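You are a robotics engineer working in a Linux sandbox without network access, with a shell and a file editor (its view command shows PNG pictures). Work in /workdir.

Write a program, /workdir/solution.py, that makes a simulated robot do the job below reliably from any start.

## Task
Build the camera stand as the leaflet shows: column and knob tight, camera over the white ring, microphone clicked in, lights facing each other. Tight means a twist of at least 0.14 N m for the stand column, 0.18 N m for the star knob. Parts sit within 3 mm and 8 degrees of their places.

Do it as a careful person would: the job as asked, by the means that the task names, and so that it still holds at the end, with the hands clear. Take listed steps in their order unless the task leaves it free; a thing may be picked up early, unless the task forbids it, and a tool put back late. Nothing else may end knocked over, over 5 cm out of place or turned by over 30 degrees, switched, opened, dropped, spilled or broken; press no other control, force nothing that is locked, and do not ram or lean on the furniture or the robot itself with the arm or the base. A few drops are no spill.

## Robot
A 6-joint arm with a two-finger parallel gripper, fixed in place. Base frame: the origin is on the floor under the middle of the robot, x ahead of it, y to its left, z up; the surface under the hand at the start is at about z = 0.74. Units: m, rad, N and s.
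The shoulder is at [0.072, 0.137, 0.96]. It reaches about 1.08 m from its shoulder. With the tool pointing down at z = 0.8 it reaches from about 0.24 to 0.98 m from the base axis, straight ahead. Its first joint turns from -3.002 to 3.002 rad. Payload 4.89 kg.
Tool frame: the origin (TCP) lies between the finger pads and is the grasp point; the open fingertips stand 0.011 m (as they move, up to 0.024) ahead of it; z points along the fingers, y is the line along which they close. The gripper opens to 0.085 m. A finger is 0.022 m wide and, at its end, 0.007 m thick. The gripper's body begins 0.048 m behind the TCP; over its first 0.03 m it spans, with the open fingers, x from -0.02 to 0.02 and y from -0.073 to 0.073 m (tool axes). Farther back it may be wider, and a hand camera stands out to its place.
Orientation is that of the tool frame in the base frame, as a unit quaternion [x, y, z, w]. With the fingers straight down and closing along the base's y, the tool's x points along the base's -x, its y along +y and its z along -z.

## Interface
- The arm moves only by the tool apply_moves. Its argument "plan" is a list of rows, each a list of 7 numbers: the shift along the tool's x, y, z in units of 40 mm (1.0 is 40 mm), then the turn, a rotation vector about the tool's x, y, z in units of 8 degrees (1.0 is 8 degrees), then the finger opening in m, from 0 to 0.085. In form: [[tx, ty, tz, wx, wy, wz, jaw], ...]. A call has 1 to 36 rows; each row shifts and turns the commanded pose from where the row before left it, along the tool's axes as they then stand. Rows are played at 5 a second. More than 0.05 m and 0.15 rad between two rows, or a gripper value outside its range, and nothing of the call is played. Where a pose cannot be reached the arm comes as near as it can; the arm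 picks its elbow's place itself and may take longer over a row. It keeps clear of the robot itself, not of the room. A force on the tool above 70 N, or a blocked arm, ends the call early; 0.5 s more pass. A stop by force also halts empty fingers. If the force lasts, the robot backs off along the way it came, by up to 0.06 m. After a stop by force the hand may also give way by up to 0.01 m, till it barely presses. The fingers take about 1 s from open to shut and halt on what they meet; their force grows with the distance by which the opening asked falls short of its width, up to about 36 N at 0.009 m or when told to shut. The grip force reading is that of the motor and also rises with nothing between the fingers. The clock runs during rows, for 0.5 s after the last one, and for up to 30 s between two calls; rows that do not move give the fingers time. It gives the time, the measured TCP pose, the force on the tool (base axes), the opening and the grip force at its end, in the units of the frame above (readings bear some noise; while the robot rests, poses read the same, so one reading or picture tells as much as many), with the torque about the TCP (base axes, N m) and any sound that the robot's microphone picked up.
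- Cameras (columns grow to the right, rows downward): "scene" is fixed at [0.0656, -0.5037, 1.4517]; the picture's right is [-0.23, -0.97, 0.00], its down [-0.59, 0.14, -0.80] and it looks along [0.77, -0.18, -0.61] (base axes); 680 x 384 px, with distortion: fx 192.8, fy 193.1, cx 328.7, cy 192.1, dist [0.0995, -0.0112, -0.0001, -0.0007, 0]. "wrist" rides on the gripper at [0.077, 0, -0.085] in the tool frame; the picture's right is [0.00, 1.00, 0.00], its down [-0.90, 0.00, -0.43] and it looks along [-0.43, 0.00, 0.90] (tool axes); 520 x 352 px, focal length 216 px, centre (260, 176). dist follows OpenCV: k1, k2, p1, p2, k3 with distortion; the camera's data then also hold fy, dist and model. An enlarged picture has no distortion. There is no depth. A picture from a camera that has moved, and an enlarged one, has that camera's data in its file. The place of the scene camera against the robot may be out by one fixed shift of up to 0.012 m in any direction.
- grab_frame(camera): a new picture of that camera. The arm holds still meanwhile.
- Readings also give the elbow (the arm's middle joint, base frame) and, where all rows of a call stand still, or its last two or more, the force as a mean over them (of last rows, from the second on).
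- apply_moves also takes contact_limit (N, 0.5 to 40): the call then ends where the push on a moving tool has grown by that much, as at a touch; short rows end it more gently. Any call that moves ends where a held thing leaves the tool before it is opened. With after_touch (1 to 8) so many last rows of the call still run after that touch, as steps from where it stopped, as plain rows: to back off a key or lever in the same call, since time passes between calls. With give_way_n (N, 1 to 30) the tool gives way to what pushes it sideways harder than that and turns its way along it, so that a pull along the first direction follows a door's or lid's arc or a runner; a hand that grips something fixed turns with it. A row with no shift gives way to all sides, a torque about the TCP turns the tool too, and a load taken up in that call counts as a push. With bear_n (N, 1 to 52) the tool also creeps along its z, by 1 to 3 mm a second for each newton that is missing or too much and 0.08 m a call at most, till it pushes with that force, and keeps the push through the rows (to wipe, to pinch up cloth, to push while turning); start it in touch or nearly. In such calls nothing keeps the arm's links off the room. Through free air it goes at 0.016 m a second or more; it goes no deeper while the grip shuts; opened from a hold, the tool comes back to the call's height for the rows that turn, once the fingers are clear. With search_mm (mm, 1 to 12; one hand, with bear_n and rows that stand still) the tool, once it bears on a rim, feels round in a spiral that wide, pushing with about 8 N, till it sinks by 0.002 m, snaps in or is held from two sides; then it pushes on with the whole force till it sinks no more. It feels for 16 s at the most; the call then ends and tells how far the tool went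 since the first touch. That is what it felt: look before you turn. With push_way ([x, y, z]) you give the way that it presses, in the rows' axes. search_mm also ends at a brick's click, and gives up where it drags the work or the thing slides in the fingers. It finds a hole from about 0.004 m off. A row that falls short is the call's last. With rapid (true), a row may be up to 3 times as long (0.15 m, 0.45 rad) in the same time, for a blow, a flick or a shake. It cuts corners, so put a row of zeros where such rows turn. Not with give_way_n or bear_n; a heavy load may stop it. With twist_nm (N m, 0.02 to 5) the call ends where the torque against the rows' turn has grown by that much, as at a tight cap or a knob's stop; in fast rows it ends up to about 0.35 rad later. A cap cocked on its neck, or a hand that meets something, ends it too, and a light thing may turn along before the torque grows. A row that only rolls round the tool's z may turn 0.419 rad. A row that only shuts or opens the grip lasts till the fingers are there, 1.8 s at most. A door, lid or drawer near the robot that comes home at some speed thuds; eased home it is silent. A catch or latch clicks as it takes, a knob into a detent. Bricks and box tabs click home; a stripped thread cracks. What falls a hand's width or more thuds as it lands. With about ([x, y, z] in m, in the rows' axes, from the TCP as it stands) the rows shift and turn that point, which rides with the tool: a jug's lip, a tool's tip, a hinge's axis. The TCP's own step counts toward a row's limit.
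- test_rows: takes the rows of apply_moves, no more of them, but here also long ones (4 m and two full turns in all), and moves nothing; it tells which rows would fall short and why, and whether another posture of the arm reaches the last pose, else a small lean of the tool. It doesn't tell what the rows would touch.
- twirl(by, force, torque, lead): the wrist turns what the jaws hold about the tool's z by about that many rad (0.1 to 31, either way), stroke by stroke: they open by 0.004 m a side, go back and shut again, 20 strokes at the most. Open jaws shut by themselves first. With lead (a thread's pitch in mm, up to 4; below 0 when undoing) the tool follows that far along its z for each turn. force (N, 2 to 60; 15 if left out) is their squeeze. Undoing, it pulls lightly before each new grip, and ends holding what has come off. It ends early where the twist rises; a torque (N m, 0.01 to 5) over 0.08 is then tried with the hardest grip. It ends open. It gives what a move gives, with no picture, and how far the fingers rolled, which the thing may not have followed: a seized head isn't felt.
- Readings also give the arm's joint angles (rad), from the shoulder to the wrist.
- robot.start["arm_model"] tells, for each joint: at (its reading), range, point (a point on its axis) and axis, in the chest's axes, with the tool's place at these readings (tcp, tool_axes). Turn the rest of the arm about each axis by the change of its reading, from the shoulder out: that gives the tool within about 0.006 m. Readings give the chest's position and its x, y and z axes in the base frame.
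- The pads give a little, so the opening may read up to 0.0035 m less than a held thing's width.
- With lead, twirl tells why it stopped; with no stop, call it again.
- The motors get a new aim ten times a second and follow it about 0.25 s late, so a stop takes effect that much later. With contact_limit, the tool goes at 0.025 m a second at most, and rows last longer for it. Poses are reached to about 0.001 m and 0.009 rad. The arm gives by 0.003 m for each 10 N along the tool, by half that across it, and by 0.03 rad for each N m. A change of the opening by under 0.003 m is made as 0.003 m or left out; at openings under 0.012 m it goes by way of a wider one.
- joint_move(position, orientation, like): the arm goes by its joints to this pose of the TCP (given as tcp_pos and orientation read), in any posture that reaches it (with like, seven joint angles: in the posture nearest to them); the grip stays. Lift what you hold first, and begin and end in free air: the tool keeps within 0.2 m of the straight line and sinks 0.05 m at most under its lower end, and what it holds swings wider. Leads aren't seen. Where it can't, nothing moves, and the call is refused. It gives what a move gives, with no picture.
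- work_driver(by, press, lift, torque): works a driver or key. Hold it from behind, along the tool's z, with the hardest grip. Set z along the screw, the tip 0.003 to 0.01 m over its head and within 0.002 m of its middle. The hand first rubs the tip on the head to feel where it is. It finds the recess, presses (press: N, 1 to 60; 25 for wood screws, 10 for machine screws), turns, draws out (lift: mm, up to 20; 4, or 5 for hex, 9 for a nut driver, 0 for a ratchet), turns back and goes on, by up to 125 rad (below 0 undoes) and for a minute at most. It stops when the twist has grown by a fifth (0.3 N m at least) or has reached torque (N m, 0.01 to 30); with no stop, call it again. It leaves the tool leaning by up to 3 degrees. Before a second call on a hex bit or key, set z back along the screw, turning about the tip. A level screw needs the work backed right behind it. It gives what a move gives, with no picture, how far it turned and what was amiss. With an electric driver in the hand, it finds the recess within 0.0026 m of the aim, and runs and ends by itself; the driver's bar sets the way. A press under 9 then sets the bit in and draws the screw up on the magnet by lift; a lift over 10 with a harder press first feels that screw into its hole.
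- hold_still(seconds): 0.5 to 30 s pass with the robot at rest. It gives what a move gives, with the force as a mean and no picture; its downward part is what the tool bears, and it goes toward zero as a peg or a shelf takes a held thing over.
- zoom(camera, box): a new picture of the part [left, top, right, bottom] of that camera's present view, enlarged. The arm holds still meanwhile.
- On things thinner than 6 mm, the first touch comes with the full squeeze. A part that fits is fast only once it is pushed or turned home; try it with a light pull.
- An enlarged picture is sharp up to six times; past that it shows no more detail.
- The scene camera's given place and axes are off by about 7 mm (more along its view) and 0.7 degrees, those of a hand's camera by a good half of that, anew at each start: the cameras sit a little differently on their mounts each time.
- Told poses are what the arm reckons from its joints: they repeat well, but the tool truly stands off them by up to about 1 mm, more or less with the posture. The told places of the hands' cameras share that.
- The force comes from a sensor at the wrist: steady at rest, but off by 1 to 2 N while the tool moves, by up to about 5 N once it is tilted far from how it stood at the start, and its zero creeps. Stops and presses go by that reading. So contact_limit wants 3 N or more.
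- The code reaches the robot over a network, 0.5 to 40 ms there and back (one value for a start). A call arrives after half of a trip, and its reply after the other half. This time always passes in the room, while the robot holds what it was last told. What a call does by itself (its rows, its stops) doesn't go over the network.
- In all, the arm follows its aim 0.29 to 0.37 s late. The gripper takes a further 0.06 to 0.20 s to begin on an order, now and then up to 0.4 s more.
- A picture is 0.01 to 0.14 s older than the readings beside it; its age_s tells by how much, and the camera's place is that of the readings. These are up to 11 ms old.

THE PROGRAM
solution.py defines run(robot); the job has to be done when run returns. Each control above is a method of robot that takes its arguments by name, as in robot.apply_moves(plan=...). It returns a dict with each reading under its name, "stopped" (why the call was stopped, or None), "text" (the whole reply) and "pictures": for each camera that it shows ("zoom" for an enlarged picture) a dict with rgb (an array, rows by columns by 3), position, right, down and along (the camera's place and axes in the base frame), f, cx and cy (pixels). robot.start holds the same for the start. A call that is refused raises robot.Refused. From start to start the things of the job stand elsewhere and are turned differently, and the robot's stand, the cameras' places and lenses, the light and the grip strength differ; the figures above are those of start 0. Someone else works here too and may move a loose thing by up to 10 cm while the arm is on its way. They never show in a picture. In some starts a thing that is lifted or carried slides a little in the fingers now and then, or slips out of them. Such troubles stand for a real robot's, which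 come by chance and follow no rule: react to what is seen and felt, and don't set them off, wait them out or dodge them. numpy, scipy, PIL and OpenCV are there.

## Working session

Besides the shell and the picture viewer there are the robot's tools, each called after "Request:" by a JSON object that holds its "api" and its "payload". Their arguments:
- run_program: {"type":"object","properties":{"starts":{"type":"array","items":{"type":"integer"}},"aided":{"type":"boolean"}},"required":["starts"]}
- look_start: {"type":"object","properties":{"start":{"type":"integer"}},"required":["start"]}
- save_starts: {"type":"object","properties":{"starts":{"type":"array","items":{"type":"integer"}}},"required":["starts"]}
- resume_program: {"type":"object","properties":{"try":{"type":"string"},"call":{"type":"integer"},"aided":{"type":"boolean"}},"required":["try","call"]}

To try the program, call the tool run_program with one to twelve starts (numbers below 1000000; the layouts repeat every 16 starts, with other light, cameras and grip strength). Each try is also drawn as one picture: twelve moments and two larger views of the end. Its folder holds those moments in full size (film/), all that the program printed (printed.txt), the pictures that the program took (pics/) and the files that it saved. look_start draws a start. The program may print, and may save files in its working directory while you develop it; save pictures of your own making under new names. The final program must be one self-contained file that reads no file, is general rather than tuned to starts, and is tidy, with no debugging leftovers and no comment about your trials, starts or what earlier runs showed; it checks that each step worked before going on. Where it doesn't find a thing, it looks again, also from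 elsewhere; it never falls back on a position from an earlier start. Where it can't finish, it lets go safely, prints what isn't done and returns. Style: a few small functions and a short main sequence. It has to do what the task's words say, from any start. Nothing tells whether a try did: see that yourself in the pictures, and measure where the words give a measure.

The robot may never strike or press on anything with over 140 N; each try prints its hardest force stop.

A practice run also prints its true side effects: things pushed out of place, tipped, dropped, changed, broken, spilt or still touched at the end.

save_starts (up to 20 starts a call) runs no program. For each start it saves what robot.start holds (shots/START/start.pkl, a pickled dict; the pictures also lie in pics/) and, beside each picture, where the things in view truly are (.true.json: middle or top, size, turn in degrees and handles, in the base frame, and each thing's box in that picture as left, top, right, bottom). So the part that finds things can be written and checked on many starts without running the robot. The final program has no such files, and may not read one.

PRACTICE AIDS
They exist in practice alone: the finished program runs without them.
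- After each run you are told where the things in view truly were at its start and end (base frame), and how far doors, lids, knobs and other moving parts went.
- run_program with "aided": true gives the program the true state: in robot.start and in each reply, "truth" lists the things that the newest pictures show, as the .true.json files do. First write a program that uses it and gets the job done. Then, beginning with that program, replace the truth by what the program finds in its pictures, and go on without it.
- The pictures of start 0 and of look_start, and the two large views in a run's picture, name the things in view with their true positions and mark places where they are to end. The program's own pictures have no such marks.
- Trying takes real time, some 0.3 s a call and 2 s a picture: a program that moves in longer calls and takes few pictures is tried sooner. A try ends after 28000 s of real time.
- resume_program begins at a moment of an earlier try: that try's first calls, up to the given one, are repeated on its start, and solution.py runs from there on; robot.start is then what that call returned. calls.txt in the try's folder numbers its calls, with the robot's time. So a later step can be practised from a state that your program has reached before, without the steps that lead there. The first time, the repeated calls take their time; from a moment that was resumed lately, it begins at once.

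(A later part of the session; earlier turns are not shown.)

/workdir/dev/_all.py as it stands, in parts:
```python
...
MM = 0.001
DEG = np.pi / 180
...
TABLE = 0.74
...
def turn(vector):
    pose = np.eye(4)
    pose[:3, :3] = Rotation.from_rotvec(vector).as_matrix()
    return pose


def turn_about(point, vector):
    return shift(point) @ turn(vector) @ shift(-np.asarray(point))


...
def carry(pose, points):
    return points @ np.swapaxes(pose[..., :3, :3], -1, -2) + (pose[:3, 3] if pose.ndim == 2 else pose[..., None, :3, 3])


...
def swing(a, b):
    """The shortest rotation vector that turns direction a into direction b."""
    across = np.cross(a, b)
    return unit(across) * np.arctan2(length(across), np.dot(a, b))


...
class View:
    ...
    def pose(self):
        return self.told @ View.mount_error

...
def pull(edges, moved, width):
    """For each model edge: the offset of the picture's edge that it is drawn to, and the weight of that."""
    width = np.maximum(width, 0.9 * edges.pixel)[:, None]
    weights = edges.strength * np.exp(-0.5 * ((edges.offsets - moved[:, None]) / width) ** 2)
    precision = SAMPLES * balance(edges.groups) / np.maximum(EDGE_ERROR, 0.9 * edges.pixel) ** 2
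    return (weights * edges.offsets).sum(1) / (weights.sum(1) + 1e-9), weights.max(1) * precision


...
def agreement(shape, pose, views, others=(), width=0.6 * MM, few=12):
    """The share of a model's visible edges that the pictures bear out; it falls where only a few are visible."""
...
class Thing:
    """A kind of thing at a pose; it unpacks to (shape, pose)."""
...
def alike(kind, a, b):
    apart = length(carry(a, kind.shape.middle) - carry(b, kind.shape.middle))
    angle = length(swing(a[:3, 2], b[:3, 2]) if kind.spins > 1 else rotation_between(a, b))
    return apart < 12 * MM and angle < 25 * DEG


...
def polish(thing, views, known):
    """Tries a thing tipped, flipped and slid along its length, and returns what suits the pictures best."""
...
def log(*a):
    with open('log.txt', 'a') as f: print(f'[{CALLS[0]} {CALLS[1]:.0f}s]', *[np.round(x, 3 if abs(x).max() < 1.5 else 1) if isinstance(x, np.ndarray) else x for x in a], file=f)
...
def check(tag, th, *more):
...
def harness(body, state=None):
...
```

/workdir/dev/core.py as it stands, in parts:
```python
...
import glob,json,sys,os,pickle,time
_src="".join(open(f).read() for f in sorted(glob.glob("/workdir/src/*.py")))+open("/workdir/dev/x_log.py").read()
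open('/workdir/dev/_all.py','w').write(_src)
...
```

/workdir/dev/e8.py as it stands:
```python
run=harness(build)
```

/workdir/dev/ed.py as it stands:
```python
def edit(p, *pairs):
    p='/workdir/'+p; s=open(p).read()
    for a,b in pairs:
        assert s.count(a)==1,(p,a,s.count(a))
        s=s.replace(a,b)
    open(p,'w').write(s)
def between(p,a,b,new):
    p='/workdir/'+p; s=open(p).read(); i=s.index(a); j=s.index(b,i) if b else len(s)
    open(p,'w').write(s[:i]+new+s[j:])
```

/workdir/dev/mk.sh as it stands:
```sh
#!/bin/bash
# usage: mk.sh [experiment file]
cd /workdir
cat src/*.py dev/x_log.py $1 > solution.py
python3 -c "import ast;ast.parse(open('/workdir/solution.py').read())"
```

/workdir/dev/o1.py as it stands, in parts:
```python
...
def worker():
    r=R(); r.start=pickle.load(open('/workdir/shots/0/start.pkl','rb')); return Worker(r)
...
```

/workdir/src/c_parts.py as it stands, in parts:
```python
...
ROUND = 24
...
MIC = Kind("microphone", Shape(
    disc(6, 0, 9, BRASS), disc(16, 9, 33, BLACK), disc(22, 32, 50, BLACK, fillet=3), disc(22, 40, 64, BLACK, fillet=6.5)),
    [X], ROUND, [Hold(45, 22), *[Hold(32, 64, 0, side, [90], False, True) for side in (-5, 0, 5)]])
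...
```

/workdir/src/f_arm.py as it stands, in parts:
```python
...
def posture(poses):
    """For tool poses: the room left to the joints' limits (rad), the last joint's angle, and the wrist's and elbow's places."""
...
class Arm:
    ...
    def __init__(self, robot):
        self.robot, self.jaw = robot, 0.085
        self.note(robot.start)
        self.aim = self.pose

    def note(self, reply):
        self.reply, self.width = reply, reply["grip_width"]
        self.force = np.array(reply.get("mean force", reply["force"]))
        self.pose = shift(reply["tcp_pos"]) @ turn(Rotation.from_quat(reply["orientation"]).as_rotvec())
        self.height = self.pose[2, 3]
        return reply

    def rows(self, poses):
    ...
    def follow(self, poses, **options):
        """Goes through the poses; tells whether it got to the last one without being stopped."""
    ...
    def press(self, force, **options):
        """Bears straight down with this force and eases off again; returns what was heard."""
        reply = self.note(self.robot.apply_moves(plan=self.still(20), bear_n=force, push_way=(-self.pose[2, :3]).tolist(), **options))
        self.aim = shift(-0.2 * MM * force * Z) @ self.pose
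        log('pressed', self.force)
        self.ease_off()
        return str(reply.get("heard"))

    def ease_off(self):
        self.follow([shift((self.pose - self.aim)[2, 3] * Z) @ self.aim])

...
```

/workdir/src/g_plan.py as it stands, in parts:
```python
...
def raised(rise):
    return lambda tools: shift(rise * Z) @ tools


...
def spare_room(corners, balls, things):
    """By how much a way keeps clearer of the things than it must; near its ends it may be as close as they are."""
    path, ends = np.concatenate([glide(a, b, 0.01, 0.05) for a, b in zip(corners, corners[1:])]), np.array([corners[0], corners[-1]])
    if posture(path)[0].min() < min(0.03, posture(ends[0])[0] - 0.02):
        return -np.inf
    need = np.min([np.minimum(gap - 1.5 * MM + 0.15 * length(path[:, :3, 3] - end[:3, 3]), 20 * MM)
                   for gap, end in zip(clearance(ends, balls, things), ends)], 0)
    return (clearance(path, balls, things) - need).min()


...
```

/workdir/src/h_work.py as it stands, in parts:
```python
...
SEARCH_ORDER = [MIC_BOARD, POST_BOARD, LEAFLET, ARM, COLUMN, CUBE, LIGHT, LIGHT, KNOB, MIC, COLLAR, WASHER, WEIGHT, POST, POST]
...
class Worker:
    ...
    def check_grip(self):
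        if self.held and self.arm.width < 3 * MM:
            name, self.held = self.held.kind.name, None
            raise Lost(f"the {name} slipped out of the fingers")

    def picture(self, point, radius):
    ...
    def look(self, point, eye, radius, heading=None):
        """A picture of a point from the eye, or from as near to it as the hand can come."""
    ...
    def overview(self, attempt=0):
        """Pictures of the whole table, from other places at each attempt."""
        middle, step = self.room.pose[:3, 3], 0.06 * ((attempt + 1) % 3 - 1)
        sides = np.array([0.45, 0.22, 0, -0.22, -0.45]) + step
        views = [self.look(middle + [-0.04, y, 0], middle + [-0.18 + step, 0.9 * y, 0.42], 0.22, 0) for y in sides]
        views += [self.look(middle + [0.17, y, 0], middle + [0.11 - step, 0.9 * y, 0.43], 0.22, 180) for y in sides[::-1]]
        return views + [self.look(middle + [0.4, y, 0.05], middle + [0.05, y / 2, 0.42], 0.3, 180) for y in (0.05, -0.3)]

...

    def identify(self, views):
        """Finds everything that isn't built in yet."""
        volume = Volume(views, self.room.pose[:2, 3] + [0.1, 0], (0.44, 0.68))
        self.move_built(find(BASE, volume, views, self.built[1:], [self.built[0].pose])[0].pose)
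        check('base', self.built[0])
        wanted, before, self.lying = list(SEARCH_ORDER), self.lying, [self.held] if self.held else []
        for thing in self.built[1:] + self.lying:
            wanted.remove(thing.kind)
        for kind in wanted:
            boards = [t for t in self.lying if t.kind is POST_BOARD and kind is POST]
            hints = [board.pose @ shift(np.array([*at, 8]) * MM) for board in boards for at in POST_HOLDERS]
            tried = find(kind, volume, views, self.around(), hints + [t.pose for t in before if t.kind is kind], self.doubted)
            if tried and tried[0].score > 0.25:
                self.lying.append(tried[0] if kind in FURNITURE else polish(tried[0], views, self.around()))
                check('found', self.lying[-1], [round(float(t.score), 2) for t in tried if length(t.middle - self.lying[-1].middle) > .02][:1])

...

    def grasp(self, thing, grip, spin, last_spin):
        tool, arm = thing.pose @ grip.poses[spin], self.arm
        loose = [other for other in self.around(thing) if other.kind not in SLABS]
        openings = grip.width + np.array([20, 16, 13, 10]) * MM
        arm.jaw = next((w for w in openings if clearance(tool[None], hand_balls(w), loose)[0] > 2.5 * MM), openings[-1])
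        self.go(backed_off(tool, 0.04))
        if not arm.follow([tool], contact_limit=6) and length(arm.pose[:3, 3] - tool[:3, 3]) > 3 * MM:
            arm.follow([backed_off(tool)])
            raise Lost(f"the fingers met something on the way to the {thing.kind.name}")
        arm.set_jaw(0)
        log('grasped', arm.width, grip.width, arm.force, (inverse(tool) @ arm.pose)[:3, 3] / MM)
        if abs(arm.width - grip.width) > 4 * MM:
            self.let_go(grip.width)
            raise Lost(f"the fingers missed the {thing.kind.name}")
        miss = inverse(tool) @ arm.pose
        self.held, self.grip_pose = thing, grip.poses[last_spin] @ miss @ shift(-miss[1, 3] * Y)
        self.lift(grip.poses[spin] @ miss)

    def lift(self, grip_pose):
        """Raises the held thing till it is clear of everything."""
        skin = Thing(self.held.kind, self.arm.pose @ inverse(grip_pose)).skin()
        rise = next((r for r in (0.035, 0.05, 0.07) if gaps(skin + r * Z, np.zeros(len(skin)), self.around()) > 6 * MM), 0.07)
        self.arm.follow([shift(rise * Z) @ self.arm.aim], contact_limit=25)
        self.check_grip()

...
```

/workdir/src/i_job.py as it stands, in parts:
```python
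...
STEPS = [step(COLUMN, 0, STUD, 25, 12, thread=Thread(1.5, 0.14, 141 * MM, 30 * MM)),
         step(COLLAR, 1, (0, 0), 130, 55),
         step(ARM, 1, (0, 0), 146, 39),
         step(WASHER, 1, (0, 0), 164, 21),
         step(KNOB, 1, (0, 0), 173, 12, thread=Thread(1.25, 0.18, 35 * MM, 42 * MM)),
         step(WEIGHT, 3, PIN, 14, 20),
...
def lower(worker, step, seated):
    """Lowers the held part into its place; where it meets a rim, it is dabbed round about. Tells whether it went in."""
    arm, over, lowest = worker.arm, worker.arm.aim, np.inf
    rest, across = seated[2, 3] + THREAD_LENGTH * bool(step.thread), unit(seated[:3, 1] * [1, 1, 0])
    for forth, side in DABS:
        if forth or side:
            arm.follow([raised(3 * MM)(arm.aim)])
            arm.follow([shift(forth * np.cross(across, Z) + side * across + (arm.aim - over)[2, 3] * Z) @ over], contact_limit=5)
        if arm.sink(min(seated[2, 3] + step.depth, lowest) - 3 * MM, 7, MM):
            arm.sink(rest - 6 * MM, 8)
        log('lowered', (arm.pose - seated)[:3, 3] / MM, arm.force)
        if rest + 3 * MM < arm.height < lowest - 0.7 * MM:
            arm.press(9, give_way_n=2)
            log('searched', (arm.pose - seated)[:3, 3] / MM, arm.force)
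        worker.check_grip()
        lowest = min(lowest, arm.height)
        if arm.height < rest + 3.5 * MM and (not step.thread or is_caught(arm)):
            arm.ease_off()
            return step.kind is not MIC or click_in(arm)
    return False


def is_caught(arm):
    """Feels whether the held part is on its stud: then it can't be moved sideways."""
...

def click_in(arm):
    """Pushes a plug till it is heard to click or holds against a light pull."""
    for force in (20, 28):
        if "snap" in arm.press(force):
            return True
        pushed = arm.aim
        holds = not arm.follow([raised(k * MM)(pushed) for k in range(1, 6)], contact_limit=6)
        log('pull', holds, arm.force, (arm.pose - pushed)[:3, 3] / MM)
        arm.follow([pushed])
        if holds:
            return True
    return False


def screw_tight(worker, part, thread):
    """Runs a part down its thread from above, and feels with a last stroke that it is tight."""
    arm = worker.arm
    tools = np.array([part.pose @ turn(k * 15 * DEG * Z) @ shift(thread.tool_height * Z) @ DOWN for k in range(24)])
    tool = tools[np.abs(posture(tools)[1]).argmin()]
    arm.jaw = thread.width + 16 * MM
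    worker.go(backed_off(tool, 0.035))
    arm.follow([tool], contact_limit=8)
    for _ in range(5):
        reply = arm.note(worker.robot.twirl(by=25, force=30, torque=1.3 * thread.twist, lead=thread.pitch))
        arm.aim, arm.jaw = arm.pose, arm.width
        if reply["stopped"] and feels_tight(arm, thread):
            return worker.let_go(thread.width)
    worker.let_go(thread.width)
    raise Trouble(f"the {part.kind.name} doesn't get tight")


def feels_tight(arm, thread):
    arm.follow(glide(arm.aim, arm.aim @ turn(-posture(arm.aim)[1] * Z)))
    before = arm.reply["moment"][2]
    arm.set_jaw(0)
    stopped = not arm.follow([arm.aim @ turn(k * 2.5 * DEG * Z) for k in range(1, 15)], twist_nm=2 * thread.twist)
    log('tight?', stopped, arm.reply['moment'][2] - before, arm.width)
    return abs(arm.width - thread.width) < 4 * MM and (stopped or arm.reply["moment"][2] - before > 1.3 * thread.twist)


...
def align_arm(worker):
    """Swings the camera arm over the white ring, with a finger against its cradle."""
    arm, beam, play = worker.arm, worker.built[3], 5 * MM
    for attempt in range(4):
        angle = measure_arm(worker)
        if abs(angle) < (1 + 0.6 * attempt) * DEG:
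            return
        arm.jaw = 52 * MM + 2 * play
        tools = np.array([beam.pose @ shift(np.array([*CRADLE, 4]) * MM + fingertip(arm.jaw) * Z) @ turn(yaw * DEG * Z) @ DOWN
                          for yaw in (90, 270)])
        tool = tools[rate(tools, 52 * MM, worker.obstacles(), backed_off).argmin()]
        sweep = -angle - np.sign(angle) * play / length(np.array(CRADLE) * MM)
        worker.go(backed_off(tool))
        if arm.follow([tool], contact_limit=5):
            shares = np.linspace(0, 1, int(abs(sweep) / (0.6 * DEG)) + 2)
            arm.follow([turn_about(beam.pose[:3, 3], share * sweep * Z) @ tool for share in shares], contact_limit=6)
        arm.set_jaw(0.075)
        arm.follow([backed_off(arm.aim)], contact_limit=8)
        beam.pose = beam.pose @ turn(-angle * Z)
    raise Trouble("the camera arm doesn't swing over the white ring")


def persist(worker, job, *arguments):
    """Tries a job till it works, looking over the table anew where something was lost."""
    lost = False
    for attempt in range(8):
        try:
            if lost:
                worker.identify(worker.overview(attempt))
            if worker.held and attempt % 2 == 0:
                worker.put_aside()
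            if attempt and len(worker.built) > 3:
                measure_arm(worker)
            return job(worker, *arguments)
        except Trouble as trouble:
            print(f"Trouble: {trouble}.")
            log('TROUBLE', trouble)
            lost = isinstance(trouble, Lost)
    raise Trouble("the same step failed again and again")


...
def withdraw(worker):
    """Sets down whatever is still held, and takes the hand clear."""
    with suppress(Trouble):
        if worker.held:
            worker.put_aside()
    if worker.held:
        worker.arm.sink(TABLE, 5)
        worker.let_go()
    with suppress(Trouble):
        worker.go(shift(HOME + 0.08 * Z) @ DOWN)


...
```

```bash
cd /workdir/dev; cat > /tmp/fix3.py <<'E'
import sys; sys.path.insert(0,'/workdir/dev')
from ed import *
edit('src/f_arm.py',
('self.robot, self.jaw = robot, 0.085','self.robot, self.jaw, self.sounds = robot, 0.085, ""'),
('''        self.height = self.pose[2, 3]
''','''        self.height = self.pose[2, 3]
        self.sounds += str(reply.get("heard", ""))
'''),
('''eases off again; returns what was heard."""
        reply = self.note(''','''eases off again."""
        self.note('''),
('''        self.ease_off()
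        return str(reply.get("heard"))
''','''        self.ease_off()
'''))
edit('src/g_plan.py',('min(0.03, posture(ends[0])[0] - 0.02)','min(0.03, posture(ends)[0].min() - 0.02)'))
edit('src/h_work.py',
('''            name, self.held = self.held.kind.name, None
''','''            name, self.held = self.held.kind.name, None
            self.arm.follow([raised(0.05)(self.arm.aim)], contact_limit=10)
'''),
('''    def identify(self, views):
        """Finds everything that isn't built in yet."""''','''    def identify(self, views, known=()):
        """Finds everything that is neither built in yet nor known."""'''),
('list(SEARCH_ORDER), self.lying, [self.held] if self.held else []','list(SEARCH_ORDER), self.lying, list(known)'),
('''        self.lift(grip.poses[spin] @ miss)
''','''        if thing.pose[2, 3] > TABLE + 0.06 and thing.pose[2, 2] > 0.9:
            arm.follow([turn_about(thing.pose[:3, 3], swing(thing.pose[:3, 2], Z)) @ arm.aim], contact_limit=12)
        self.lift(grip.poses[spin] @ miss)
'''),
('''    def grasp(self, thing, grip, spin, last_spin):
''','''    def grasp(self, thing, grip, spin, last_spin):
        """Grips a thing and lifts it; one that hangs askew on the stand is set straight first."""
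'''))
edit('src/i_job.py',
('''    arm, over, lowest = worker.arm, worker.arm.aim, np.inf
''','''    arm, over, lowest = worker.arm, worker.arm.aim, np.inf
    arm.sounds = ""
'''),
('''        if arm.height < rest + 3.5 * MM and (not step.thread or is_caught(arm)):
            arm.ease_off()
            return step.kind is not MIC or click_in(arm)
''','''        if step.kind is MIC and (arm.height < rest + 5 * MM or "snap" in arm.sounds):
            return click_in(arm)
        if arm.height < rest + 3.5 * MM and (not step.thread or is_caught(arm)):
            arm.ease_off()
            return True
'''),
('arm.reply["moment"][2] - before > 1.3','abs(arm.reply["moment"][2] - before) > 1.3'),
('(1 + 0.6 * attempt) * DEG','(0.8 + 0.5 * attempt) * DEG'),
('''def persist(''','''def caught_on_stand(worker):
    """A list with the next part in it, if that has fallen onto its place and stayed there."""
    for step in STEPS[len(worker.built) - 1:][:1]:
        kind, seat = step.kind, worker.built[step.parent].pose @ step.seat
        middle = carry(seat, kind.shape.middle + step.depth / 2 * Z)
        views = [worker.look(middle, middle + [x, y, 0.25], kind.shape.radius + 0.03) for x, y in ((-0.14, 0.1), (-0.14, -0.1), (0.04, 0))]
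        guesses = [raised(rise)(seat) @ turn(yaw * DEG * Z)
                   for rise in np.arange(0, step.depth + 0.012, 4 * MM) for yaw in (range(-28, 29, 4) if kind.spins < ROUND else [0])]
        guesses.sort(key=lambda pose: -agreement(kind.shape, pose, views, worker.built, 2 * MM))
        part = max((polish(Thing(kind, pose), views, worker.built) for pose in guesses[:3]), key=lambda thing: thing.score)
        check('perched', part)
        if part.score > 0.45 and not any(other.kind is kind and alike(kind, part.pose, other.pose) for other in worker.doubted[-1:]):
            return [part]
    return []


def persist('''),
('worker.identify(worker.overview(attempt))','worker.identify(worker.overview(attempt), [worker.held] if worker.held else caught_on_stand(worker))'))
between('src/i_job.py','def click_in','def screw_tight','''def click_in(arm):
    """Pushes a plug till it is heard to click or holds against a light pull."""
    for force in (18, 24):
        if "snap" not in arm.sounds:
            arm.press(force)
        if "snap" in arm.sounds:
            return True
        pushed, height = arm.aim, arm.height
        arm.follow([raised(k * MM)(pushed) for k in range(1, 6)], contact_limit=6)
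        holds = arm.height < height + 1.5 * MM and arm.force[2] < -3
        log('pull', holds, arm.force, (arm.height - height) / MM)
        arm.follow([pushed])
        if holds:
            return True
    return False


''')
E
python3 /tmp/fix3.py; cd ..; sed -n '184,190p' runs/025_start38/calls.txt; grep -h -E "snap" runs/02[345]*/log.txt | cut -c1-120 | awk '{print $4,$5}' | sort | uniq -c; cat > dev/e10.py <<'E'
def body(w):
    w.held=None; w.arm.aim=w.arm.pose; w.arm.jaw=0.0
    w.arm.follow([raised(0.05)(w.arm.aim)], contact_limit=10)
    w.identify(w.overview(1), caught_on_stand(w))
    for step in STEPS[2:4]: persist(w, mount, step)
run=harness(body,'025_start38/state_3.pkl')
E
dev/mk.sh dev/e10.py
```

```text
184 476.2 s zoom
185 476.3 s zoom
186 481.2 s apply_moves
187 482.6 s apply_moves
188 487.9 s apply_moves
189 489.1 s apply_moves
190 489.2 s zoom
     22 {'bear_n': 20}
      1 {'bear_n': 9,
      1 {'contact_limit': 8}
```

Request:
{"api": "resume_program", "payload": {"try": "025_start38", "call": 187, "aided": true}}

```text
start 38: the program ran to its end; ended at 730 s after 123 calls; force stops 0; side effects: none; picture: runs/026_start38/film.png
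truly, at the start (base frame, m): camera stand base middle [0.638, -0.145, 0.76], turned 168.0 degrees; stop collar middle [0.756, 0.138, 0.756], turned -91.0 degrees; camera arm middle [0.675, -0.576, 0.765], turned 85.0 degrees; brass washer middle [0.728, 0.296, 0.75], turned 52.0 degrees; counterweight middle [0.54, -0.388, 0.759], turned 110.0 degrees; cube camera middle [0.717, -0.443, 0.77], turned 19.0 degrees; lamp post middle [0.778, 0.24, 0.798], turned -90.0 degrees; film light middle [0.81, 0.308, 0.768], turned -89.0 degrees; lamp post middle [0.778, 0.18, 0.798], turned -90.0 degrees; film light middle [0.585, 0.097, 0.776], turned -60.0 degrees; stand column middle [0.64, 0.284, 0.763], turned -128.0 degrees; star knob middle [0.513, -0.492, 0.763], turned -173.0 degrees; microphone middle [0.774, -0.468, 0.759], turned -104.0 degrees
truly, at the end (base frame, m): camera stand base middle [0.637, -0.145, 0.76], turned 168.0 degrees; stop collar middle [0.623, -0.213, 0.903], turned 12.0 degrees; camera arm middle [0.629, -0.186, 0.927], turned 168.0 degrees; brass washer middle [0.623, -0.213, 0.934], turned 148.0 degrees; counterweight middle [0.54, -0.388, 0.759], turned 110.0 degrees; cube camera middle [0.717, -0.443, 0.77], turned 19.0 degrees; lamp post middle [0.778, 0.24, 0.798], turned -90.0 degrees; film light middle [0.81, 0.308, 0.768], turned -89.0 degrees; lamp post middle [0.778, 0.18, 0.798], turned -90.0 degrees; film light middle [0.585, 0.097, 0.776], turned -60.0 degrees; stand column middle [0.623, -0.213, 0.857], turned -173.0 degrees; star knob middle [0.513, -0.492, 0.763], turned -173.0 degrees; microphone middle [0.774, -0.468, 0.759], turned -104.0 degrees
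```

```bash
cd /workdir; grep -v -E 'found|  <' runs/026_start38/log.txt | cut -c1-150 | head -14; grep -h -B1 -A6 "contact_limit': 8}.*snap" runs/02[345]*/log.txt | cut -c1-150
```

```text
[199 565s] perched camera arm 0.72 err [ 0.2 -0.2 -2.1] tilt 5v5 yaw 0.6
[199 565s] base base 0.0 err [-0.1 -0.1  0. ] tilt 0v0 yaw 0.3
[200 598s] grip camera arm 0.17 direct 0.17 lean 0 stop None
[206 606s] inspect camera arm 0.7 err [-0.1 -0.  -0.7] tilt 5v5 yaw 0.3 [-0.345  0.164  1.389]
[206 606s] grip camera arm 0.15 direct 0.15 lean 0 stop None
[210 617s] grasped 0.022 0.022 [-0.3 -1.6 -0.2] [-0.154 -0.067 -0.303]
[217 627s]    MOVED camera arm [0.612, -0.266, 0.987] 168.0 0
[220 630s]    MOVED camera arm [0.691, -0.23, 0.998] 169.0 0
[223 633s]    MOVED camera arm [0.629, -0.187, 0.987] 168.0 0
[223 633s] parent stand column 0.59 err [-0.3 -0.3 -0.9] tilt 0v0 [ 0.019  0.279 -0.353] 0.0
[224 633s] held camera arm 0.74 err [-0.4  0.3 -0.1] tilt 0v0 yaw -0.0 0 [0.74 0.75 0.75] [-0.135  0.2    0.051] [-0.011 -0.135  0.11 ]
[227 640s] trimmed [ 0. -0. 47.]
[229 647s] lowered [-0.283 -0.381 -0.358] [-0.8 -0.7  0.1]
[234 655s]    MOVED camera arm [0.629, -0.186, 0.927] 168.0 3
[481 1182s] trimmed [ 0.3 -0.2 17. ]
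[483 1187s]   < {'contact_limit': 8} force: [-2.2, -0.4, -4.7] | heard: snap | stopped in row 6: touch
[483 1187s] lowered [-0.763  0.503 -0.134] [-2.2 -0.4 -4.7]
[485 1193s]   < {'bear_n': 20} force: [-3.8, 1.2, 19.9] | mean force: [-3.34, 1.19, 19.05]
[485 1193s] pressed [-3.3  1.2 19. ]
[487 1196s] pull True [-0.3  0.2 -2.8] [-0.2 -0.4  0.5]
[496 1211s] arm yaw camera arm 0.72 err [ 0.3 -1.  -0.3] tilt 0v0 yaw 0.0 -0.77
[496 1211s] ===== STATE 9 lamp post
```

```bash
cd /workdir/dev; python3 - <<'E'
from ed import *
edit('src/i_job.py',('holds = arm.height < height + 1.5 * MM and arm.force[2] < -3','holds = arm.height < height + 1.5 * MM'),
('        except Trouble as trouble:\n            print(f"Trouble','        except (Trouble, worker.robot.Refused) as trouble:\n            print(f"Trouble'),
('''    with suppress(Trouble):
        if worker.held:''','''    with suppress(Trouble, worker.robot.Refused):
        if worker.held:'''),
('''    with suppress(Trouble):
        worker.go''','''    with suppress(Trouble, worker.robot.Refused):
        worker.go'''))
E
cd ..; dev/mk.sh dev/e8.py; grep -h -oE "heard: [a-z, ]+" runs/02[345]*/log.txt | sort | uniq -c; grep -h -B3 "heard: thud" runs/025*/log.txt | grep -c .
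```

```text
      3 heard: pop
     23 heard: snap
      1 heard: snap 
      1 heard: thud
      4 heard: thud 
      1 heard: thud, thud
9
```

Request:
{"api": "run_program", "payload": {"starts": [20,21,27,30,36,38,34,35,39,41,42,43], "aided": true}}

```text
start 20: the program ran to its end; ended at 1635 s after 719 calls; force stops 0; side effects: none; picture: runs/027_start20/film.png
truly, at the start (base frame, m): camera stand base middle [0.658, -0.238, 0.76], turned 93.0 degrees; stop collar middle [0.763, 0.048, 0.756], turned 101.0 degrees; camera arm middle [0.78, -0.63, 0.765], turned 148.0 degrees; brass washer middle [0.631, 0.181, 0.752], turned 165.0 degrees; counterweight middle [0.621, -0.633, 0.759], turned 47.0 degrees; cube camera middle [0.748, -0.48, 0.77], turned -90.0 degrees; lamp post middle [0.828, 0.14, 0.798], turned -90.0 degrees; film light middle [0.846, 0.022, 0.776], turned -180.0 degrees; lamp post middle [0.828, 0.08, 0.798], turned -90.0 degrees; film light middle [0.92, 0.221, 0.754], turned 120.0 degrees; stand column middle [0.748, 0.186, 0.763], turned 11.0 degrees; star knob middle [0.603, -0.443, 0.763], turned -23.0 degrees; microphone middle [0.866, -0.477, 0.759], turned -90.0 degrees; door lever middle [0.489, 0.572, 1.021], turned to -0.0 degrees (shut 0.0, open 40.0); door middle [0.2, 0.572, 0.999], turned to 0.0 degrees (shut 0.0, open 100.0); blue napkin middle [0.748, 0.383, 0.759], its own corners [[0.85, 0.435, 0.741], [0.793, 0.342, 0.741], [0.788, 0.327, 0.749], [0.673, 0.483, 0.743]], 25% lying open
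truly, at the end (base frame, m): camera stand base middle [0.658, -0.237, 0.76], turned 93.0 degrees; stop collar middle [0.589, -0.241, 0.903], turned -167.0 degrees; camera arm middle [0.616, -0.239, 0.928], turned 93.0 degrees; brass washer middle [0.588, -0.241, 0.933], turned 152.0 degrees; counterweight middle [0.519, -0.244, 0.936], turned 64.0 degrees; cube camera middle [0.703, -0.234, 0.929], turned -87.0 degrees; lamp post middle [0.71, -0.349, 0.809], turned -87.0 degrees; film light middle [0.697, -0.12, 0.871], turned 3.0 degrees; lamp post middle [0.697, -0.12, 0.809], turned -87.0 degrees; film light middle [0.71, -0.348, 0.871], turned -177.0 degrees; stand column middle [0.589, -0.241, 0.857], turned -100.0 degrees; star knob middle [0.589, -0.241, 0.953], turned -55.0 degrees; microphone middle [0.648, -0.237, 0.958], turned 167.0 degrees
truly, parts that move: door lever turns from 0 (shut) to 40 (open) degrees: -0 at the start, -0 to -0 on the way, -0 at the end; door turns from 0 (shut) to 100 (open) degrees: 0 at the start, 0 to 0 on the way, 0 at the end
Trouble: the stop collar slipped out of the fingers.

start 21: the program ran to its end; ended at 1607 s after 741 calls; force stops 0; side effects: none; picture: runs/027_start21/film.png
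truly, at the start (base frame, m): camera stand base middle [0.655, -0.043, 0.76], turned -87.0 degrees; stop collar middle [0.719, 0.235, 0.756], turned -123.0 degrees; camera arm middle [0.665, -0.41, 0.765], turned -90.0 degrees; brass washer middle [0.664, 0.249, 0.752], turned -30.0 degrees; counterweight middle [0.623, -0.3, 0.759], turned 95.0 degrees; cube camera middle [0.7, -0.315, 0.77], turned -78.0 degrees; lamp post middle [0.792, 0.359, 0.798], turned -97.0 degrees; film light middle [0.818, 0.205, 0.776], turned -65.0 degrees; lamp post middle [0.785, 0.299, 0.798], turned -97.0 degrees; film light middle [0.721, 0.38, 0.776], turned 30.0 degrees; stand column middle [0.613, 0.274, 0.763], turned 133.0 degrees; star knob middle [0.554, -0.261, 0.763], turned 26.0 degrees; microphone middle [0.897, -0.205, 0.751], turned 35.0 degrees; white parts board middle [0.669, 0.293, 0.754], turned -97.0 degrees; blue napkin middle [0.698, 0.583, 0.759], its own corners [[0.8, 0.635, 0.741], [0.743, 0.542, 0.741], [0.738, 0.527, 0.749], [0.623, 0.683, 0.743]], 25% lying open
truly, at the end (base frame, m): camera stand base middle [0.655, -0.043, 0.76], turned -87.0 degrees; stop collar middle [0.724, -0.039, 0.903], turned -111.0 degrees; camera arm middle [0.698, -0.04, 0.928], turned -87.0 degrees; brass washer middle [0.725, -0.039, 0.933], turned -36.0 degrees; counterweight middle [0.795, -0.035, 0.936], turned 127.0 degrees; cube camera middle [0.61, -0.044, 0.929], turned -87.0 degrees; lamp post middle [0.603, 0.07, 0.809], turned -87.0 degrees; film light middle [0.617, -0.16, 0.871], turned -177.0 degrees; lamp post middle [0.617, -0.16, 0.809], turned -87.0 degrees; film light middle [0.603, 0.069, 0.871], turned 4.0 degrees; stand column middle [0.725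, -0.039, 0.857], turned -160.0 degrees; star knob middle [0.725, -0.039, 0.953], turned 40.0 degrees; microphone middle [0.665, -0.042, 0.958], turned -70.0 degrees
Trouble: the fingers missed the stop collar.

start 27: the program ran to its end; ended at 1830 s after 829 calls; force stops 0; side effects: none; picture: runs/027_start27/film.png
truly, at the start (base frame, m): camera stand base middle [0.695, -0.189, 0.76], turned -95.0 degrees; stop collar middle [0.694, 0.054, 0.756], turned -77.0 degrees; camera arm middle [0.737, -0.646, 0.763], turned 119.0 degrees; brass washer middle [0.688, 0.257, 0.744], turned -66.0 degrees; counterweight middle [0.677, -0.455, 0.759], turned 116.0 degrees; cube camera middle [0.807, -0.484, 0.77], turned 178.0 degrees; lamp post middle [0.828, 0.19, 0.798], turned -90.0 degrees; film light middle [0.864, 0.306, 0.767], turned 159.0 degrees; lamp post middle [0.828, 0.13, 0.798], turned -90.0 degrees; film light middle [0.655, 0.119, 0.776], turned -76.0 degrees; stand column middle [0.776, 0.191, 0.763], turned 70.0 degrees; star knob middle [0.709, -0.529, 0.763], turned 115.0 degrees; microphone middle [0.871, -0.493, 0.759], turned 146.0 degrees; white parts board middle [0.713, 0.11, 0.754], turned -90.0 degrees
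truly, at the end (base frame, m): camera stand base middle [0.695, -0.189, 0.76], turned -95.0 degrees; stop collar middle [0.764, -0.195, 0.903], turned -6.0 degrees; camera arm middle [0.737, -0.193, 0.928], turned -95.0 degrees; brass washer middle [0.765, -0.195, 0.933], turned -93.0 degrees; counterweight middle [0.835, -0.201, 0.936], turned 141.0 degrees; cube camera middle [0.65, -0.184, 0.929], turned 175.0 degrees; lamp post middle [0.64, -0.3, 0.809], turned -95.0 degrees; film light middle [0.66, -0.071, 0.871], turned -4.0 degrees; lamp post middle [0.66, -0.07, 0.809], turned -95.0 degrees; film light middle [0.64, -0.299, 0.871], turned 175.0 degrees; stand column middle [0.764, -0.195, 0.857], turned -122.0 degrees; star knob middle [0.764, -0.195, 0.953], turned 45.0 degrees; microphone middle [0.705, -0.19, 0.958], turned 10.0 degrees
Trouble: the fingers missed the stop collar.
Trouble: the brass washer slipped out of the fingers.
Trouble: the brass washer slipped out of the fingers.

start 30: the program ran to its end; ended at 2079 s after 1010 calls; force stops 0; side effects: none; picture: runs/027_start30/film.png
truly, at the start (base frame, m): camera stand base middle [0.599, -0.13, 0.76], turned -92.0 degrees; stop collar middle [0.787, 0.231, 0.753], turned -108.0 degrees; camera arm middle [0.67, -0.579, 0.764], turned 120.0 degrees; brass washer middle [0.648, 0.085, 0.752], turned -18.0 degrees; counterweight middle [0.486, -0.408, 0.759], turned -179.0 degrees; cube camera middle [0.725, -0.437, 0.77], turned -50.0 degrees; lamp post middle [0.728, 0.24, 0.798], turned -90.0 degrees; film light middle [0.669, 0.182, 0.776], turned 150.0 degrees; lamp post middle [0.728, 0.18, 0.798], turned -90.0 degrees; film light middle [0.584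, 0.346, 0.754], turned -1.0 degrees; stand column middle [0.595, 0.114, 0.763], turned 173.0 degrees; star knob middle [0.587, -0.367, 0.763], turned -111.0 degrees; microphone middle [0.691, -0.366, 0.759], turned 69.0 degrees; white parts board middle [0.613, 0.16, 0.754], turned -90.0 degrees
truly, at the end (base frame, m): camera stand base middle [0.599, -0.13, 0.76], turned -92.0 degrees; stop collar middle [0.669, -0.133, 0.903], turned -114.0 degrees; camera arm middle [0.641, -0.132, 0.928], turned -92.0 degrees; brass washer middle [0.669, -0.133, 0.933], turned -25.0 degrees; counterweight middle [0.739, -0.135, 0.936], turned -152.0 degrees; cube camera middle [0.554, -0.13, 0.929], turned -1.0 degrees; lamp post middle [0.557, -0.014, 0.809], turned -92.0 degrees; film light middle [0.549, -0.243, 0.871], turned 178.0 degrees; lamp post middle [0.55, -0.243, 0.809], turned -91.0 degrees; film light middle [0.558, -0.015, 0.871], turned -2.0 degrees; stand column middle [0.668, -0.133, 0.857], turned -56.0 degrees; star knob middle [0.668, -0.133, 0.953], turned -116.0 degrees; microphone middle [0.609, -0.131, 0.958], turned 46.0 degrees
Trouble: the stand column is not where it was.
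Trouble: the lamp post didn't go into its place.
Trouble: the lamp post didn't go into its place.
Trouble: the film light slipped out of the fingers.

start 36: the program ran to its end; ended at 2413 s after 1047 calls; force stops 0; side effects: none; picture: runs/027_start36/film.png
truly, at the start (base frame, m): camera stand base middle [0.658, -0.238, 0.76], turned 93.0 degrees; stop collar middle [0.763, 0.048, 0.756], turned 101.0 degrees; camera arm middle [0.779, -0.63, 0.765], turned 148.0 degrees; brass washer middle [0.631, 0.181, 0.752], turned 165.0 degrees; counterweight middle [0.621, -0.633, 0.759], turned 47.0 degrees; cube camera middle [0.748, -0.48, 0.77], turned -90.0 degrees; lamp post middle [0.828, 0.14, 0.798], turned -90.0 degrees; film light middle [0.846, 0.021, 0.776], turned -180.0 degrees; lamp post middle [0.828, 0.08, 0.798], turned -90.0 degrees; film light middle [0.92, 0.221, 0.754], turned 120.0 degrees; stand column middle [0.748, 0.186, 0.763], turned 11.0 degrees; star knob middle [0.603, -0.443, 0.763], turned -23.0 degrees; microphone middle [0.866, -0.478, 0.759], turned -90.0 degrees
truly, at the end (base frame, m): camera stand base middle [0.658, -0.237, 0.76], turned 93.0 degrees; stop collar middle [0.588, -0.241, 0.903], turned -125.0 degrees; camera arm middle [0.615, -0.239, 0.928], turned 93.0 degrees; brass washer middle [0.588, -0.241, 0.933], turned 145.0 degrees; counterweight middle [0.518, -0.244, 0.936], turned 57.0 degrees; cube camera middle [0.703, -0.233, 0.929], turned -87.0 degrees; lamp post middle [0.709, -0.349, 0.809], turned -86.0 degrees; film light middle [0.697, -0.12, 0.871], turned 3.0 degrees; lamp post middle [0.697, -0.12, 0.809], turned -87.0 degrees; film light middle [0.709, -0.349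, 0.871], turned -176.0 degrees; stand column middle [0.588, -0.241, 0.857], turned -3.0 degrees; star knob middle [0.588, -0.241, 0.953], turned 94.0 degrees; microphone middle [0.648, -0.237, 0.958], turned -123.0 degrees
Trouble: the stand column slipped out of the fingers.
Trouble: the stand column is not where it was.
Trouble: the stand column is not where it was.
Trouble: the stand column is not where it was.
Trouble: the fingers missed the stop collar.
Trouble: the stop collar slipped out of the fingers.
Trouble: the camera arm slipped out of the fingers.

start 38: the program ran to its end; ended at 1817 s after 826 calls; force stops 0; side effects: none; picture: runs/027_start38/film.png
truly, at the start (base frame, m): camera stand base middle [0.638, -0.145, 0.76], turned 168.0 degrees; stop collar middle [0.756, 0.138, 0.756], turned -91.0 degrees; camera arm middle [0.675, -0.576, 0.765], turned 85.0 degrees; brass washer middle [0.728, 0.296, 0.75], turned 52.0 degrees; counterweight middle [0.54, -0.388, 0.759], turned 110.0 degrees; cube camera middle [0.717, -0.443, 0.77], turned 19.0 degrees; lamp post middle [0.778, 0.24, 0.798], turned -90.0 degrees; film light middle [0.81, 0.308, 0.768], turned -89.0 degrees; lamp post middle [0.778, 0.18, 0.798], turned -90.0 degrees; film light middle [0.585, 0.097, 0.776], turned -60.0 degrees; stand column middle [0.64, 0.284, 0.763], turned -128.0 degrees; star knob middle [0.513, -0.492, 0.763], turned -173.0 degrees; microphone middle [0.774, -0.468, 0.759], turned -104.0 degrees
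truly, at the end (base frame, m): camera stand base middle [0.638, -0.145, 0.76], turned 168.0 degrees; stop collar middle [0.623, -0.213, 0.903], turned 12.0 degrees; camera arm middle [0.629, -0.187, 0.928], turned 169.0 degrees; brass washer middle [0.623, -0.214, 0.933], turned 135.0 degrees; counterweight middle [0.61, -0.282, 0.936], turned 129.0 degrees; cube camera middle [0.647, -0.101, 0.929], turned -11.0 degrees; lamp post middle [0.759, -0.123, 0.809], turned -12.0 degrees; film light middle [0.758, -0.123, 0.871], turned -101.0 degrees; lamp post middle [0.534, -0.078, 0.809], turned -102.0 degrees; film light middle [0.535, -0.078, 0.871], turned 78.0 degrees; stand column middle [0.624, -0.213, 0.857], turned 148.0 degrees; star knob middle [0.624, -0.213, 0.953], turned 168.0 degrees; microphone middle [0.635, -0.155, 0.958], turned 133.0 degrees
Trouble: the stand column slipped out of the fingers.
Trouble: the camera arm slipped out of the fingers.
Trouble: the film light slipped out of the fingers.

start 34: the program ran to its end; ended at 1364 s after 617 calls; force stops 0; side effects: none; picture: runs/027_start34/film.png
truly, at the start (base frame, m): camera stand base middle [0.622, -0.193, 0.76], turned -87.0 degrees; stop collar middle [0.589, 0.04, 0.756], turned 8.0 degrees; camera arm middle [0.665, -0.56, 0.765], turned -90.0 degrees; brass washer middle [0.688, 0.244, 0.751], turned 91.0 degrees; counterweight middle [0.632, -0.632, 0.756], turned 94.0 degrees; cube camera middle [0.703, -0.474, 0.77], turned 120.0 degrees; lamp post middle [0.778, 0.19, 0.798], turned -90.0 degrees; film light middle [0.676, 0.125, 0.776], turned 58.0 degrees; lamp post middle [0.778, 0.13, 0.798], turned -90.0 degrees; film light middle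 [0.71, 0.042, 0.776], turned 82.0 degrees; stand column middle [0.61, 0.097, 0.763], turned 117.0 degrees; star knob middle [0.563, -0.442, 0.763], turned 61.0 degrees; microphone middle [0.798, -0.507, 0.759], turned 33.0 degrees; door lever middle [0.439, 0.622, 1.021], turned to -0.0 degrees (shut 0.0, open 40.0); blue napkin middle [0.698, 0.433, 0.759], its own corners [[0.8, 0.484, 0.741], [0.743, 0.392, 0.741], [0.738, 0.377, 0.749], [0.623, 0.533, 0.743]], 25% lying open; white parts board middle [0.663, 0.11, 0.754], turned -90.0 degrees
truly, at the end (base frame, m): camera stand base middle [0.623, -0.193, 0.76], turned -87.0 degrees; stop collar middle [0.693, -0.189, 0.903], turned 25.0 degrees; camera arm middle [0.666, -0.19, 0.928], turned -88.0 degrees; brass washer middle [0.693, -0.189, 0.933], turned -12.0 degrees; counterweight middle [0.763, -0.186, 0.936], turned -174.0 degrees; cube camera middle [0.578, -0.193, 0.929], turned -177.0 degrees; lamp post middle [0.571, -0.081, 0.809], turned -87.0 degrees; film light middle [0.584, -0.309, 0.871], turned -176.0 degrees; lamp post middle [0.584, -0.31, 0.809], turned 3.0 degrees; film light middle [0.571, -0.081, 0.871], turned 3.0 degrees; stand column middle [0.693, -0.189, 0.857], turned 6.0 degrees; star knob middle [0.693, -0.189, 0.953], turned 12.0 degrees; microphone middle [0.633, -0.191, 0.958], turned -44.0 degrees
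truly, parts that move: door lever turns from 0 (shut) to 40 (open) degrees: -0 at the start, -0 to -0 on the way, -0 at the end

start 35: the program ran to its end; ended at 1592 s after 708 calls; force stops 0; side effects: none; picture: runs/027_start35/film.png
truly, at the start (base frame, m): camera stand base middle [0.576, -0.135, 0.76], turned -89.0 degrees; stop collar middle [0.67, 0.133, 0.756], turned 38.0 degrees; camera arm middle [0.616, -0.585, 0.762], turned 101.0 degrees; brass washer middle [0.788, 0.242, 0.749], turned -119.0 degrees; counterweight middle [0.553, -0.445, 0.759], turned -23.0 degrees; cube camera middle [0.726, -0.405, 0.77], turned 1.0 degrees; lamp post middle [0.728, 0.24, 0.798], turned -90.0 degrees; film light middle [0.674, 0.283, 0.776], turned -62.0 degrees; lamp post middle [0.728, 0.18, 0.798], turned -90.0 degrees; film light middle [0.523, 0.287, 0.776], turned 161.0 degrees; stand column middle [0.625, 0.215, 0.763], turned -28.0 degrees; star knob middle [0.537, -0.352, 0.763], turned -175.0 degrees; microphone middle [0.89, -0.358, 0.751], turned 178.0 degrees; cream parts board middle [0.613, -0.44, 0.75], turned -90.0 degrees
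truly, at the end (base frame, m): camera stand base middle [0.577, -0.135, 0.76], turned -89.0 degrees; stop collar middle [0.646, -0.134, 0.903], turned 40.0 degrees; camera arm middle [0.619, -0.135, 0.928], turned -89.0 degrees; brass washer middle [0.647, -0.134, 0.933], turned 161.0 degrees; counterweight middle [0.717, -0.133, 0.936], turned 8.0 degrees; cube camera middle [0.532, -0.136, 0.929], turned 1.0 degrees; lamp post middle [0.534, -0.251, 0.809], turned -89.0 degrees; film light middle [0.534, -0.25, 0.871], turned -179.0 degrees; lamp post middle [0.53, -0.021, 0.809], turned -89.0 degrees; film light middle [0.53, -0.022, 0.871], turned 1.0 degrees; stand column middle [0.646, -0.134, 0.857], turned 33.0 degrees; star knob middle [0.646, -0.134, 0.953], turned 88.0 degrees; microphone middle [0.587, -0.135, 0.958], turned -135.0 degrees
Trouble: the brass washer is not where it was.

start 39: the program ran to its end; ended at 1426 s after 627 calls; force stops 0; side effects: none; picture: runs/027_start39/film.png
truly, at the start (base frame, m): camera stand base middle [0.538, -0.186, 0.76], turned 95.0 degrees; stop collar middle [0.66, 0.04, 0.756], turned 136.0 degrees; camera arm middle [0.609, -0.595, 0.765], turned -156.0 degrees; brass washer middle [0.792, 0.15, 0.748], turned 48.0 degrees; counterweight middle [0.441, -0.464, 0.751], turned 167.0 degrees; cube camera middle [0.756, -0.456, 0.77], turned -27.0 degrees; lamp post middle [0.728, 0.19, 0.798], turned -90.0 degrees; film light middle [0.669, 0.165, 0.776], turned -141.0 degrees; lamp post middle [0.728, 0.13, 0.798], turned -90.0 degrees; film light middle [0.553, 0.2, 0.776], turned 171.0 degrees; stand column middle [0.768, 0.044, 0.763], turned 26.0 degrees; star knob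 middle [0.501, -0.399, 0.763], turned -55.0 degrees; microphone middle [0.781, -0.399, 0.759], turned -11.0 degrees; white parts board middle [0.613, 0.11, 0.754], turned -90.0 degrees; blue napkin middle [0.648, 0.433, 0.759], its own corners [[0.75, 0.484, 0.741], [0.693, 0.392, 0.741], [0.688, 0.377, 0.749], [0.573, 0.533, 0.743]], 25% lying open
truly, at the end (base frame, m): camera stand base middle [0.538, -0.186, 0.76], turned 95.0 degrees; stop collar middle [0.468, -0.192, 0.903], turned 155.0 degrees; camera arm middle [0.496, -0.19, 0.928], turned 95.0 degrees; brass washer middle [0.468, -0.192, 0.933], turned 58.0 degrees; counterweight middle [0.399, -0.199, 0.936], turned 157.0 degrees; cube camera middle [0.583, -0.182, 0.929], turned 5.0 degrees; lamp post middle [0.593, -0.296, 0.809], turned -85.0 degrees; film light middle [0.572, -0.069, 0.871], turned 5.0 degrees; lamp post middle [0.572, -0.068, 0.809], turned -85.0 degrees; film light middle [0.593, -0.295, 0.871], turned -175.0 degrees; stand column middle [0.469, -0.192, 0.857], turned -24.0 degrees; star knob middle [0.469, -0.192, 0.953], turned -145.0 degrees; microphone middle [0.528, -0.187, 0.958], turned -26.0 degrees
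truly, parts that move: door lever turns from 0 (shut) to 40 (open) degrees: -0 at the start, -0 to -0 on the way, -0 at the end
Trouble: the brass washer is not where it was.

start 41: the program ran to its end; ended at 1422 s after 649 calls; force stops 0; side effects: none; picture: runs/027_start41/film.png
truly, at the start (base frame, m): camera stand base middle [0.559, -0.197, 0.76], turned -173.0 degrees; stop collar middle [0.475, 0.218, 0.756], turned -10.0 degrees; camera arm middle [0.581, -0.631, 0.764], turned 174.0 degrees; counterweight middle [0.481, -0.585, 0.759], turned 139.0 degrees; cube camera middle [0.741, -0.445, 0.762], turned -134.0 degrees; lamp post middle [0.681, 0.193, 0.798], turned -92.0 degrees; film light middle [0.614, 0.137, 0.776], turned -6.0 degrees; lamp post middle [0.679, 0.133, 0.798], turned -92.0 degrees; film light middle [0.528, 0.32, 0.754], turned 172.0 degrees; stand column middle [0.704, 0.094, 0.763], turned 100.0 degrees; star knob middle [0.561, -0.407, 0.763], turned 21.0 degrees; microphone middle [0.69, -0.505, 0.759], turned 17.0 degrees; cream parts board middle [0.563, -0.49, 0.75], turned -90.0 degrees; camera stand leaflet middle [0.936, -0.328, 0.873], turned -90.0 degrees
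truly, at the end (base frame, m): camera stand base middle [0.559, -0.196, 0.76], turned -173.0 degrees; stop collar middle [0.567, -0.266, 0.903], turned -2.0 degrees; camera arm middle [0.564, -0.239, 0.928], turned -173.0 degrees; brass washer middle [0.568, -0.266, 0.933], turned -9.0 degrees; counterweight middle [0.577, -0.336, 0.936], turned 161.0 degrees; cube camera middle [0.554, -0.152, 0.929], turned -83.0 degrees; lamp post middle [0.668, -0.138, 0.809], turned -173.0 degrees; film light middle [0.441, -0.166, 0.871], turned 97.0 degrees; lamp post middle [0.44, -0.166, 0.809], turned -83.0 degrees; film light middle [0.668, -0.139, 0.871], turned -84.0 degrees; stand column middle [0.568, -0.266, 0.857], turned 30.0 degrees; star knob middle [0.568, -0.266, 0.953], turned -149.0 degrees; microphone middle [0.561, -0.207, 0.958], turned 33.0 degrees

start 42: the program ran to its end; ended at 2061 s after 932 calls; force stops 0; side effects: none; picture: runs/027_start42/film.png
truly, at the start (base frame, m): camera stand base middle [0.75, -0.14, 0.76], turned -93.0 degrees; stop collar middle [0.943, 0.181, 0.752], turned -139.0 degrees; camera arm middle [0.818, -0.576, 0.764], turned 89.0 degrees; brass washer middle [0.731, 0.116, 0.752], turned -118.0 degrees; counterweight middle [0.752, -0.435, 0.759], turned 111.0 degrees; cube camera middle [0.895, -0.439, 0.77], turned -10.0 degrees; lamp post middle [0.878, 0.24, 0.798], turned -90.0 degrees; film light middle [0.782, 0.27, 0.776], turned 28.0 degrees; lamp post middle [0.878, 0.18, 0.798], turned -90.0 degrees; film light middle [0.925, 0.277, 0.776], turned 112.0 degrees; stand column middle [0.665, 0.178, 0.763], turned 70.0 degrees; star knob middle [0.644, -0.386, 0.763], turned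 140.0 degrees; microphone middle [0.817, -0.369, 0.759], turned 7.0 degrees; white parts board middle [0.763, 0.16, 0.754], turned -90.0 degrees
truly, at the end (base frame, m): camera stand base middle [0.723, -0.131, 0.76], turned -92.0 degrees; stop collar middle [0.793, -0.134, 0.903], turned -143.0 degrees; camera arm middle [0.766, -0.133, 0.928], turned -93.0 degrees; brass washer middle [0.793, -0.134, 0.933], turned -115.0 degrees; counterweight middle [0.864, -0.137, 0.936], turned 139.0 degrees; cube camera middle [0.678, -0.128, 0.929], turned -2.0 degrees; lamp post middle [0.673, -0.244, 0.809], turned -92.0 degrees; film light middle [0.674, -0.243, 0.871], turned 178.0 degrees; lamp post middle [0.683, -0.014, 0.809], turned -92.0 degrees; film light middle [0.683, -0.015, 0.871], turned -2.0 degrees; stand column middle [0.793, -0.134, 0.857], turned -166.0 degrees; star knob middle [0.793, -0.134, 0.953], turned 85.0 degrees; microphone middle [0.733, -0.131, 0.958], turned 154.0 degrees
truly, parts that move: door lever turns from 0 (shut) to 40 (open) degrees: -0 at the start, -0 to -0 on the way, -0 at the end
Trouble: the base is not where it was.
Trouble: the stand column is not where it was.
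Trouble: the stand column is not where it was.
Trouble: the camera arm didn't go into its place.
Trouble: the camera arm doesn't sit in its place.

start 43: the program ran to its end; ended at 1499 s after 656 calls; force stops 0; side effects: none; picture: runs/027_start43/film.png
truly, at the start (base frame, m): camera stand base middle [0.695, -0.189, 0.76], turned -95.0 degrees; stop collar middle [0.694, 0.054, 0.756], turned -77.0 degrees; camera arm middle [0.738, -0.645, 0.763], turned 119.0 degrees; brass washer middle [0.688, 0.257, 0.744], turned -66.0 degrees; counterweight middle [0.677, -0.454, 0.759], turned 116.0 degrees; cube camera middle [0.807, -0.483, 0.77], turned 178.0 degrees; lamp post middle [0.828, 0.19, 0.798], turned -90.0 degrees; film light middle [0.864, 0.306, 0.767], turned 159.0 degrees; lamp post middle [0.828, 0.13, 0.798], turned -90.0 degrees; film light middle [0.655, 0.119, 0.776], turned -76.0 degrees; stand column middle [0.776, 0.191, 0.763], turned 70.0 degrees; star knob middle [0.709, -0.528, 0.763], turned 115.0 degrees; microphone middle [0.871, -0.492, 0.759], turned 146.0 degrees; cream parts board middle [0.71, -0.492, 0.75], turned -88.0 degrees
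truly, at the end (base frame, m): camera stand base middle [0.694, -0.19, 0.76], turned -95.0 degrees; stop collar middle [0.764, -0.196, 0.903], turned -73.0 degrees; camera arm middle [0.737, -0.194, 0.928], turned -95.0 degrees; brass washer middle [0.765, -0.196, 0.933], turned -162.0 degrees; counterweight middle [0.834, -0.202, 0.936], turned 143.0 degrees; cube camera middle [0.649, -0.187, 0.929], turned 175.0 degrees; lamp post middle [0.639, -0.3, 0.809], turned -95.0 degrees; film light middle [0.66, -0.072, 0.871], turned -5.0 degrees; lamp post middle [0.66, -0.071, 0.809], turned -95.0 degrees; film light middle [0.639, -0.299, 0.871], turned 175.0 degrees; stand column middle [0.764, -0.196, 0.857], turned -121.0 degrees; star knob middle [0.764, -0.196, 0.953], turned 54.0 degrees; microphone middle [0.705, -0.191, 0.958], turned -1.0 degrees
```

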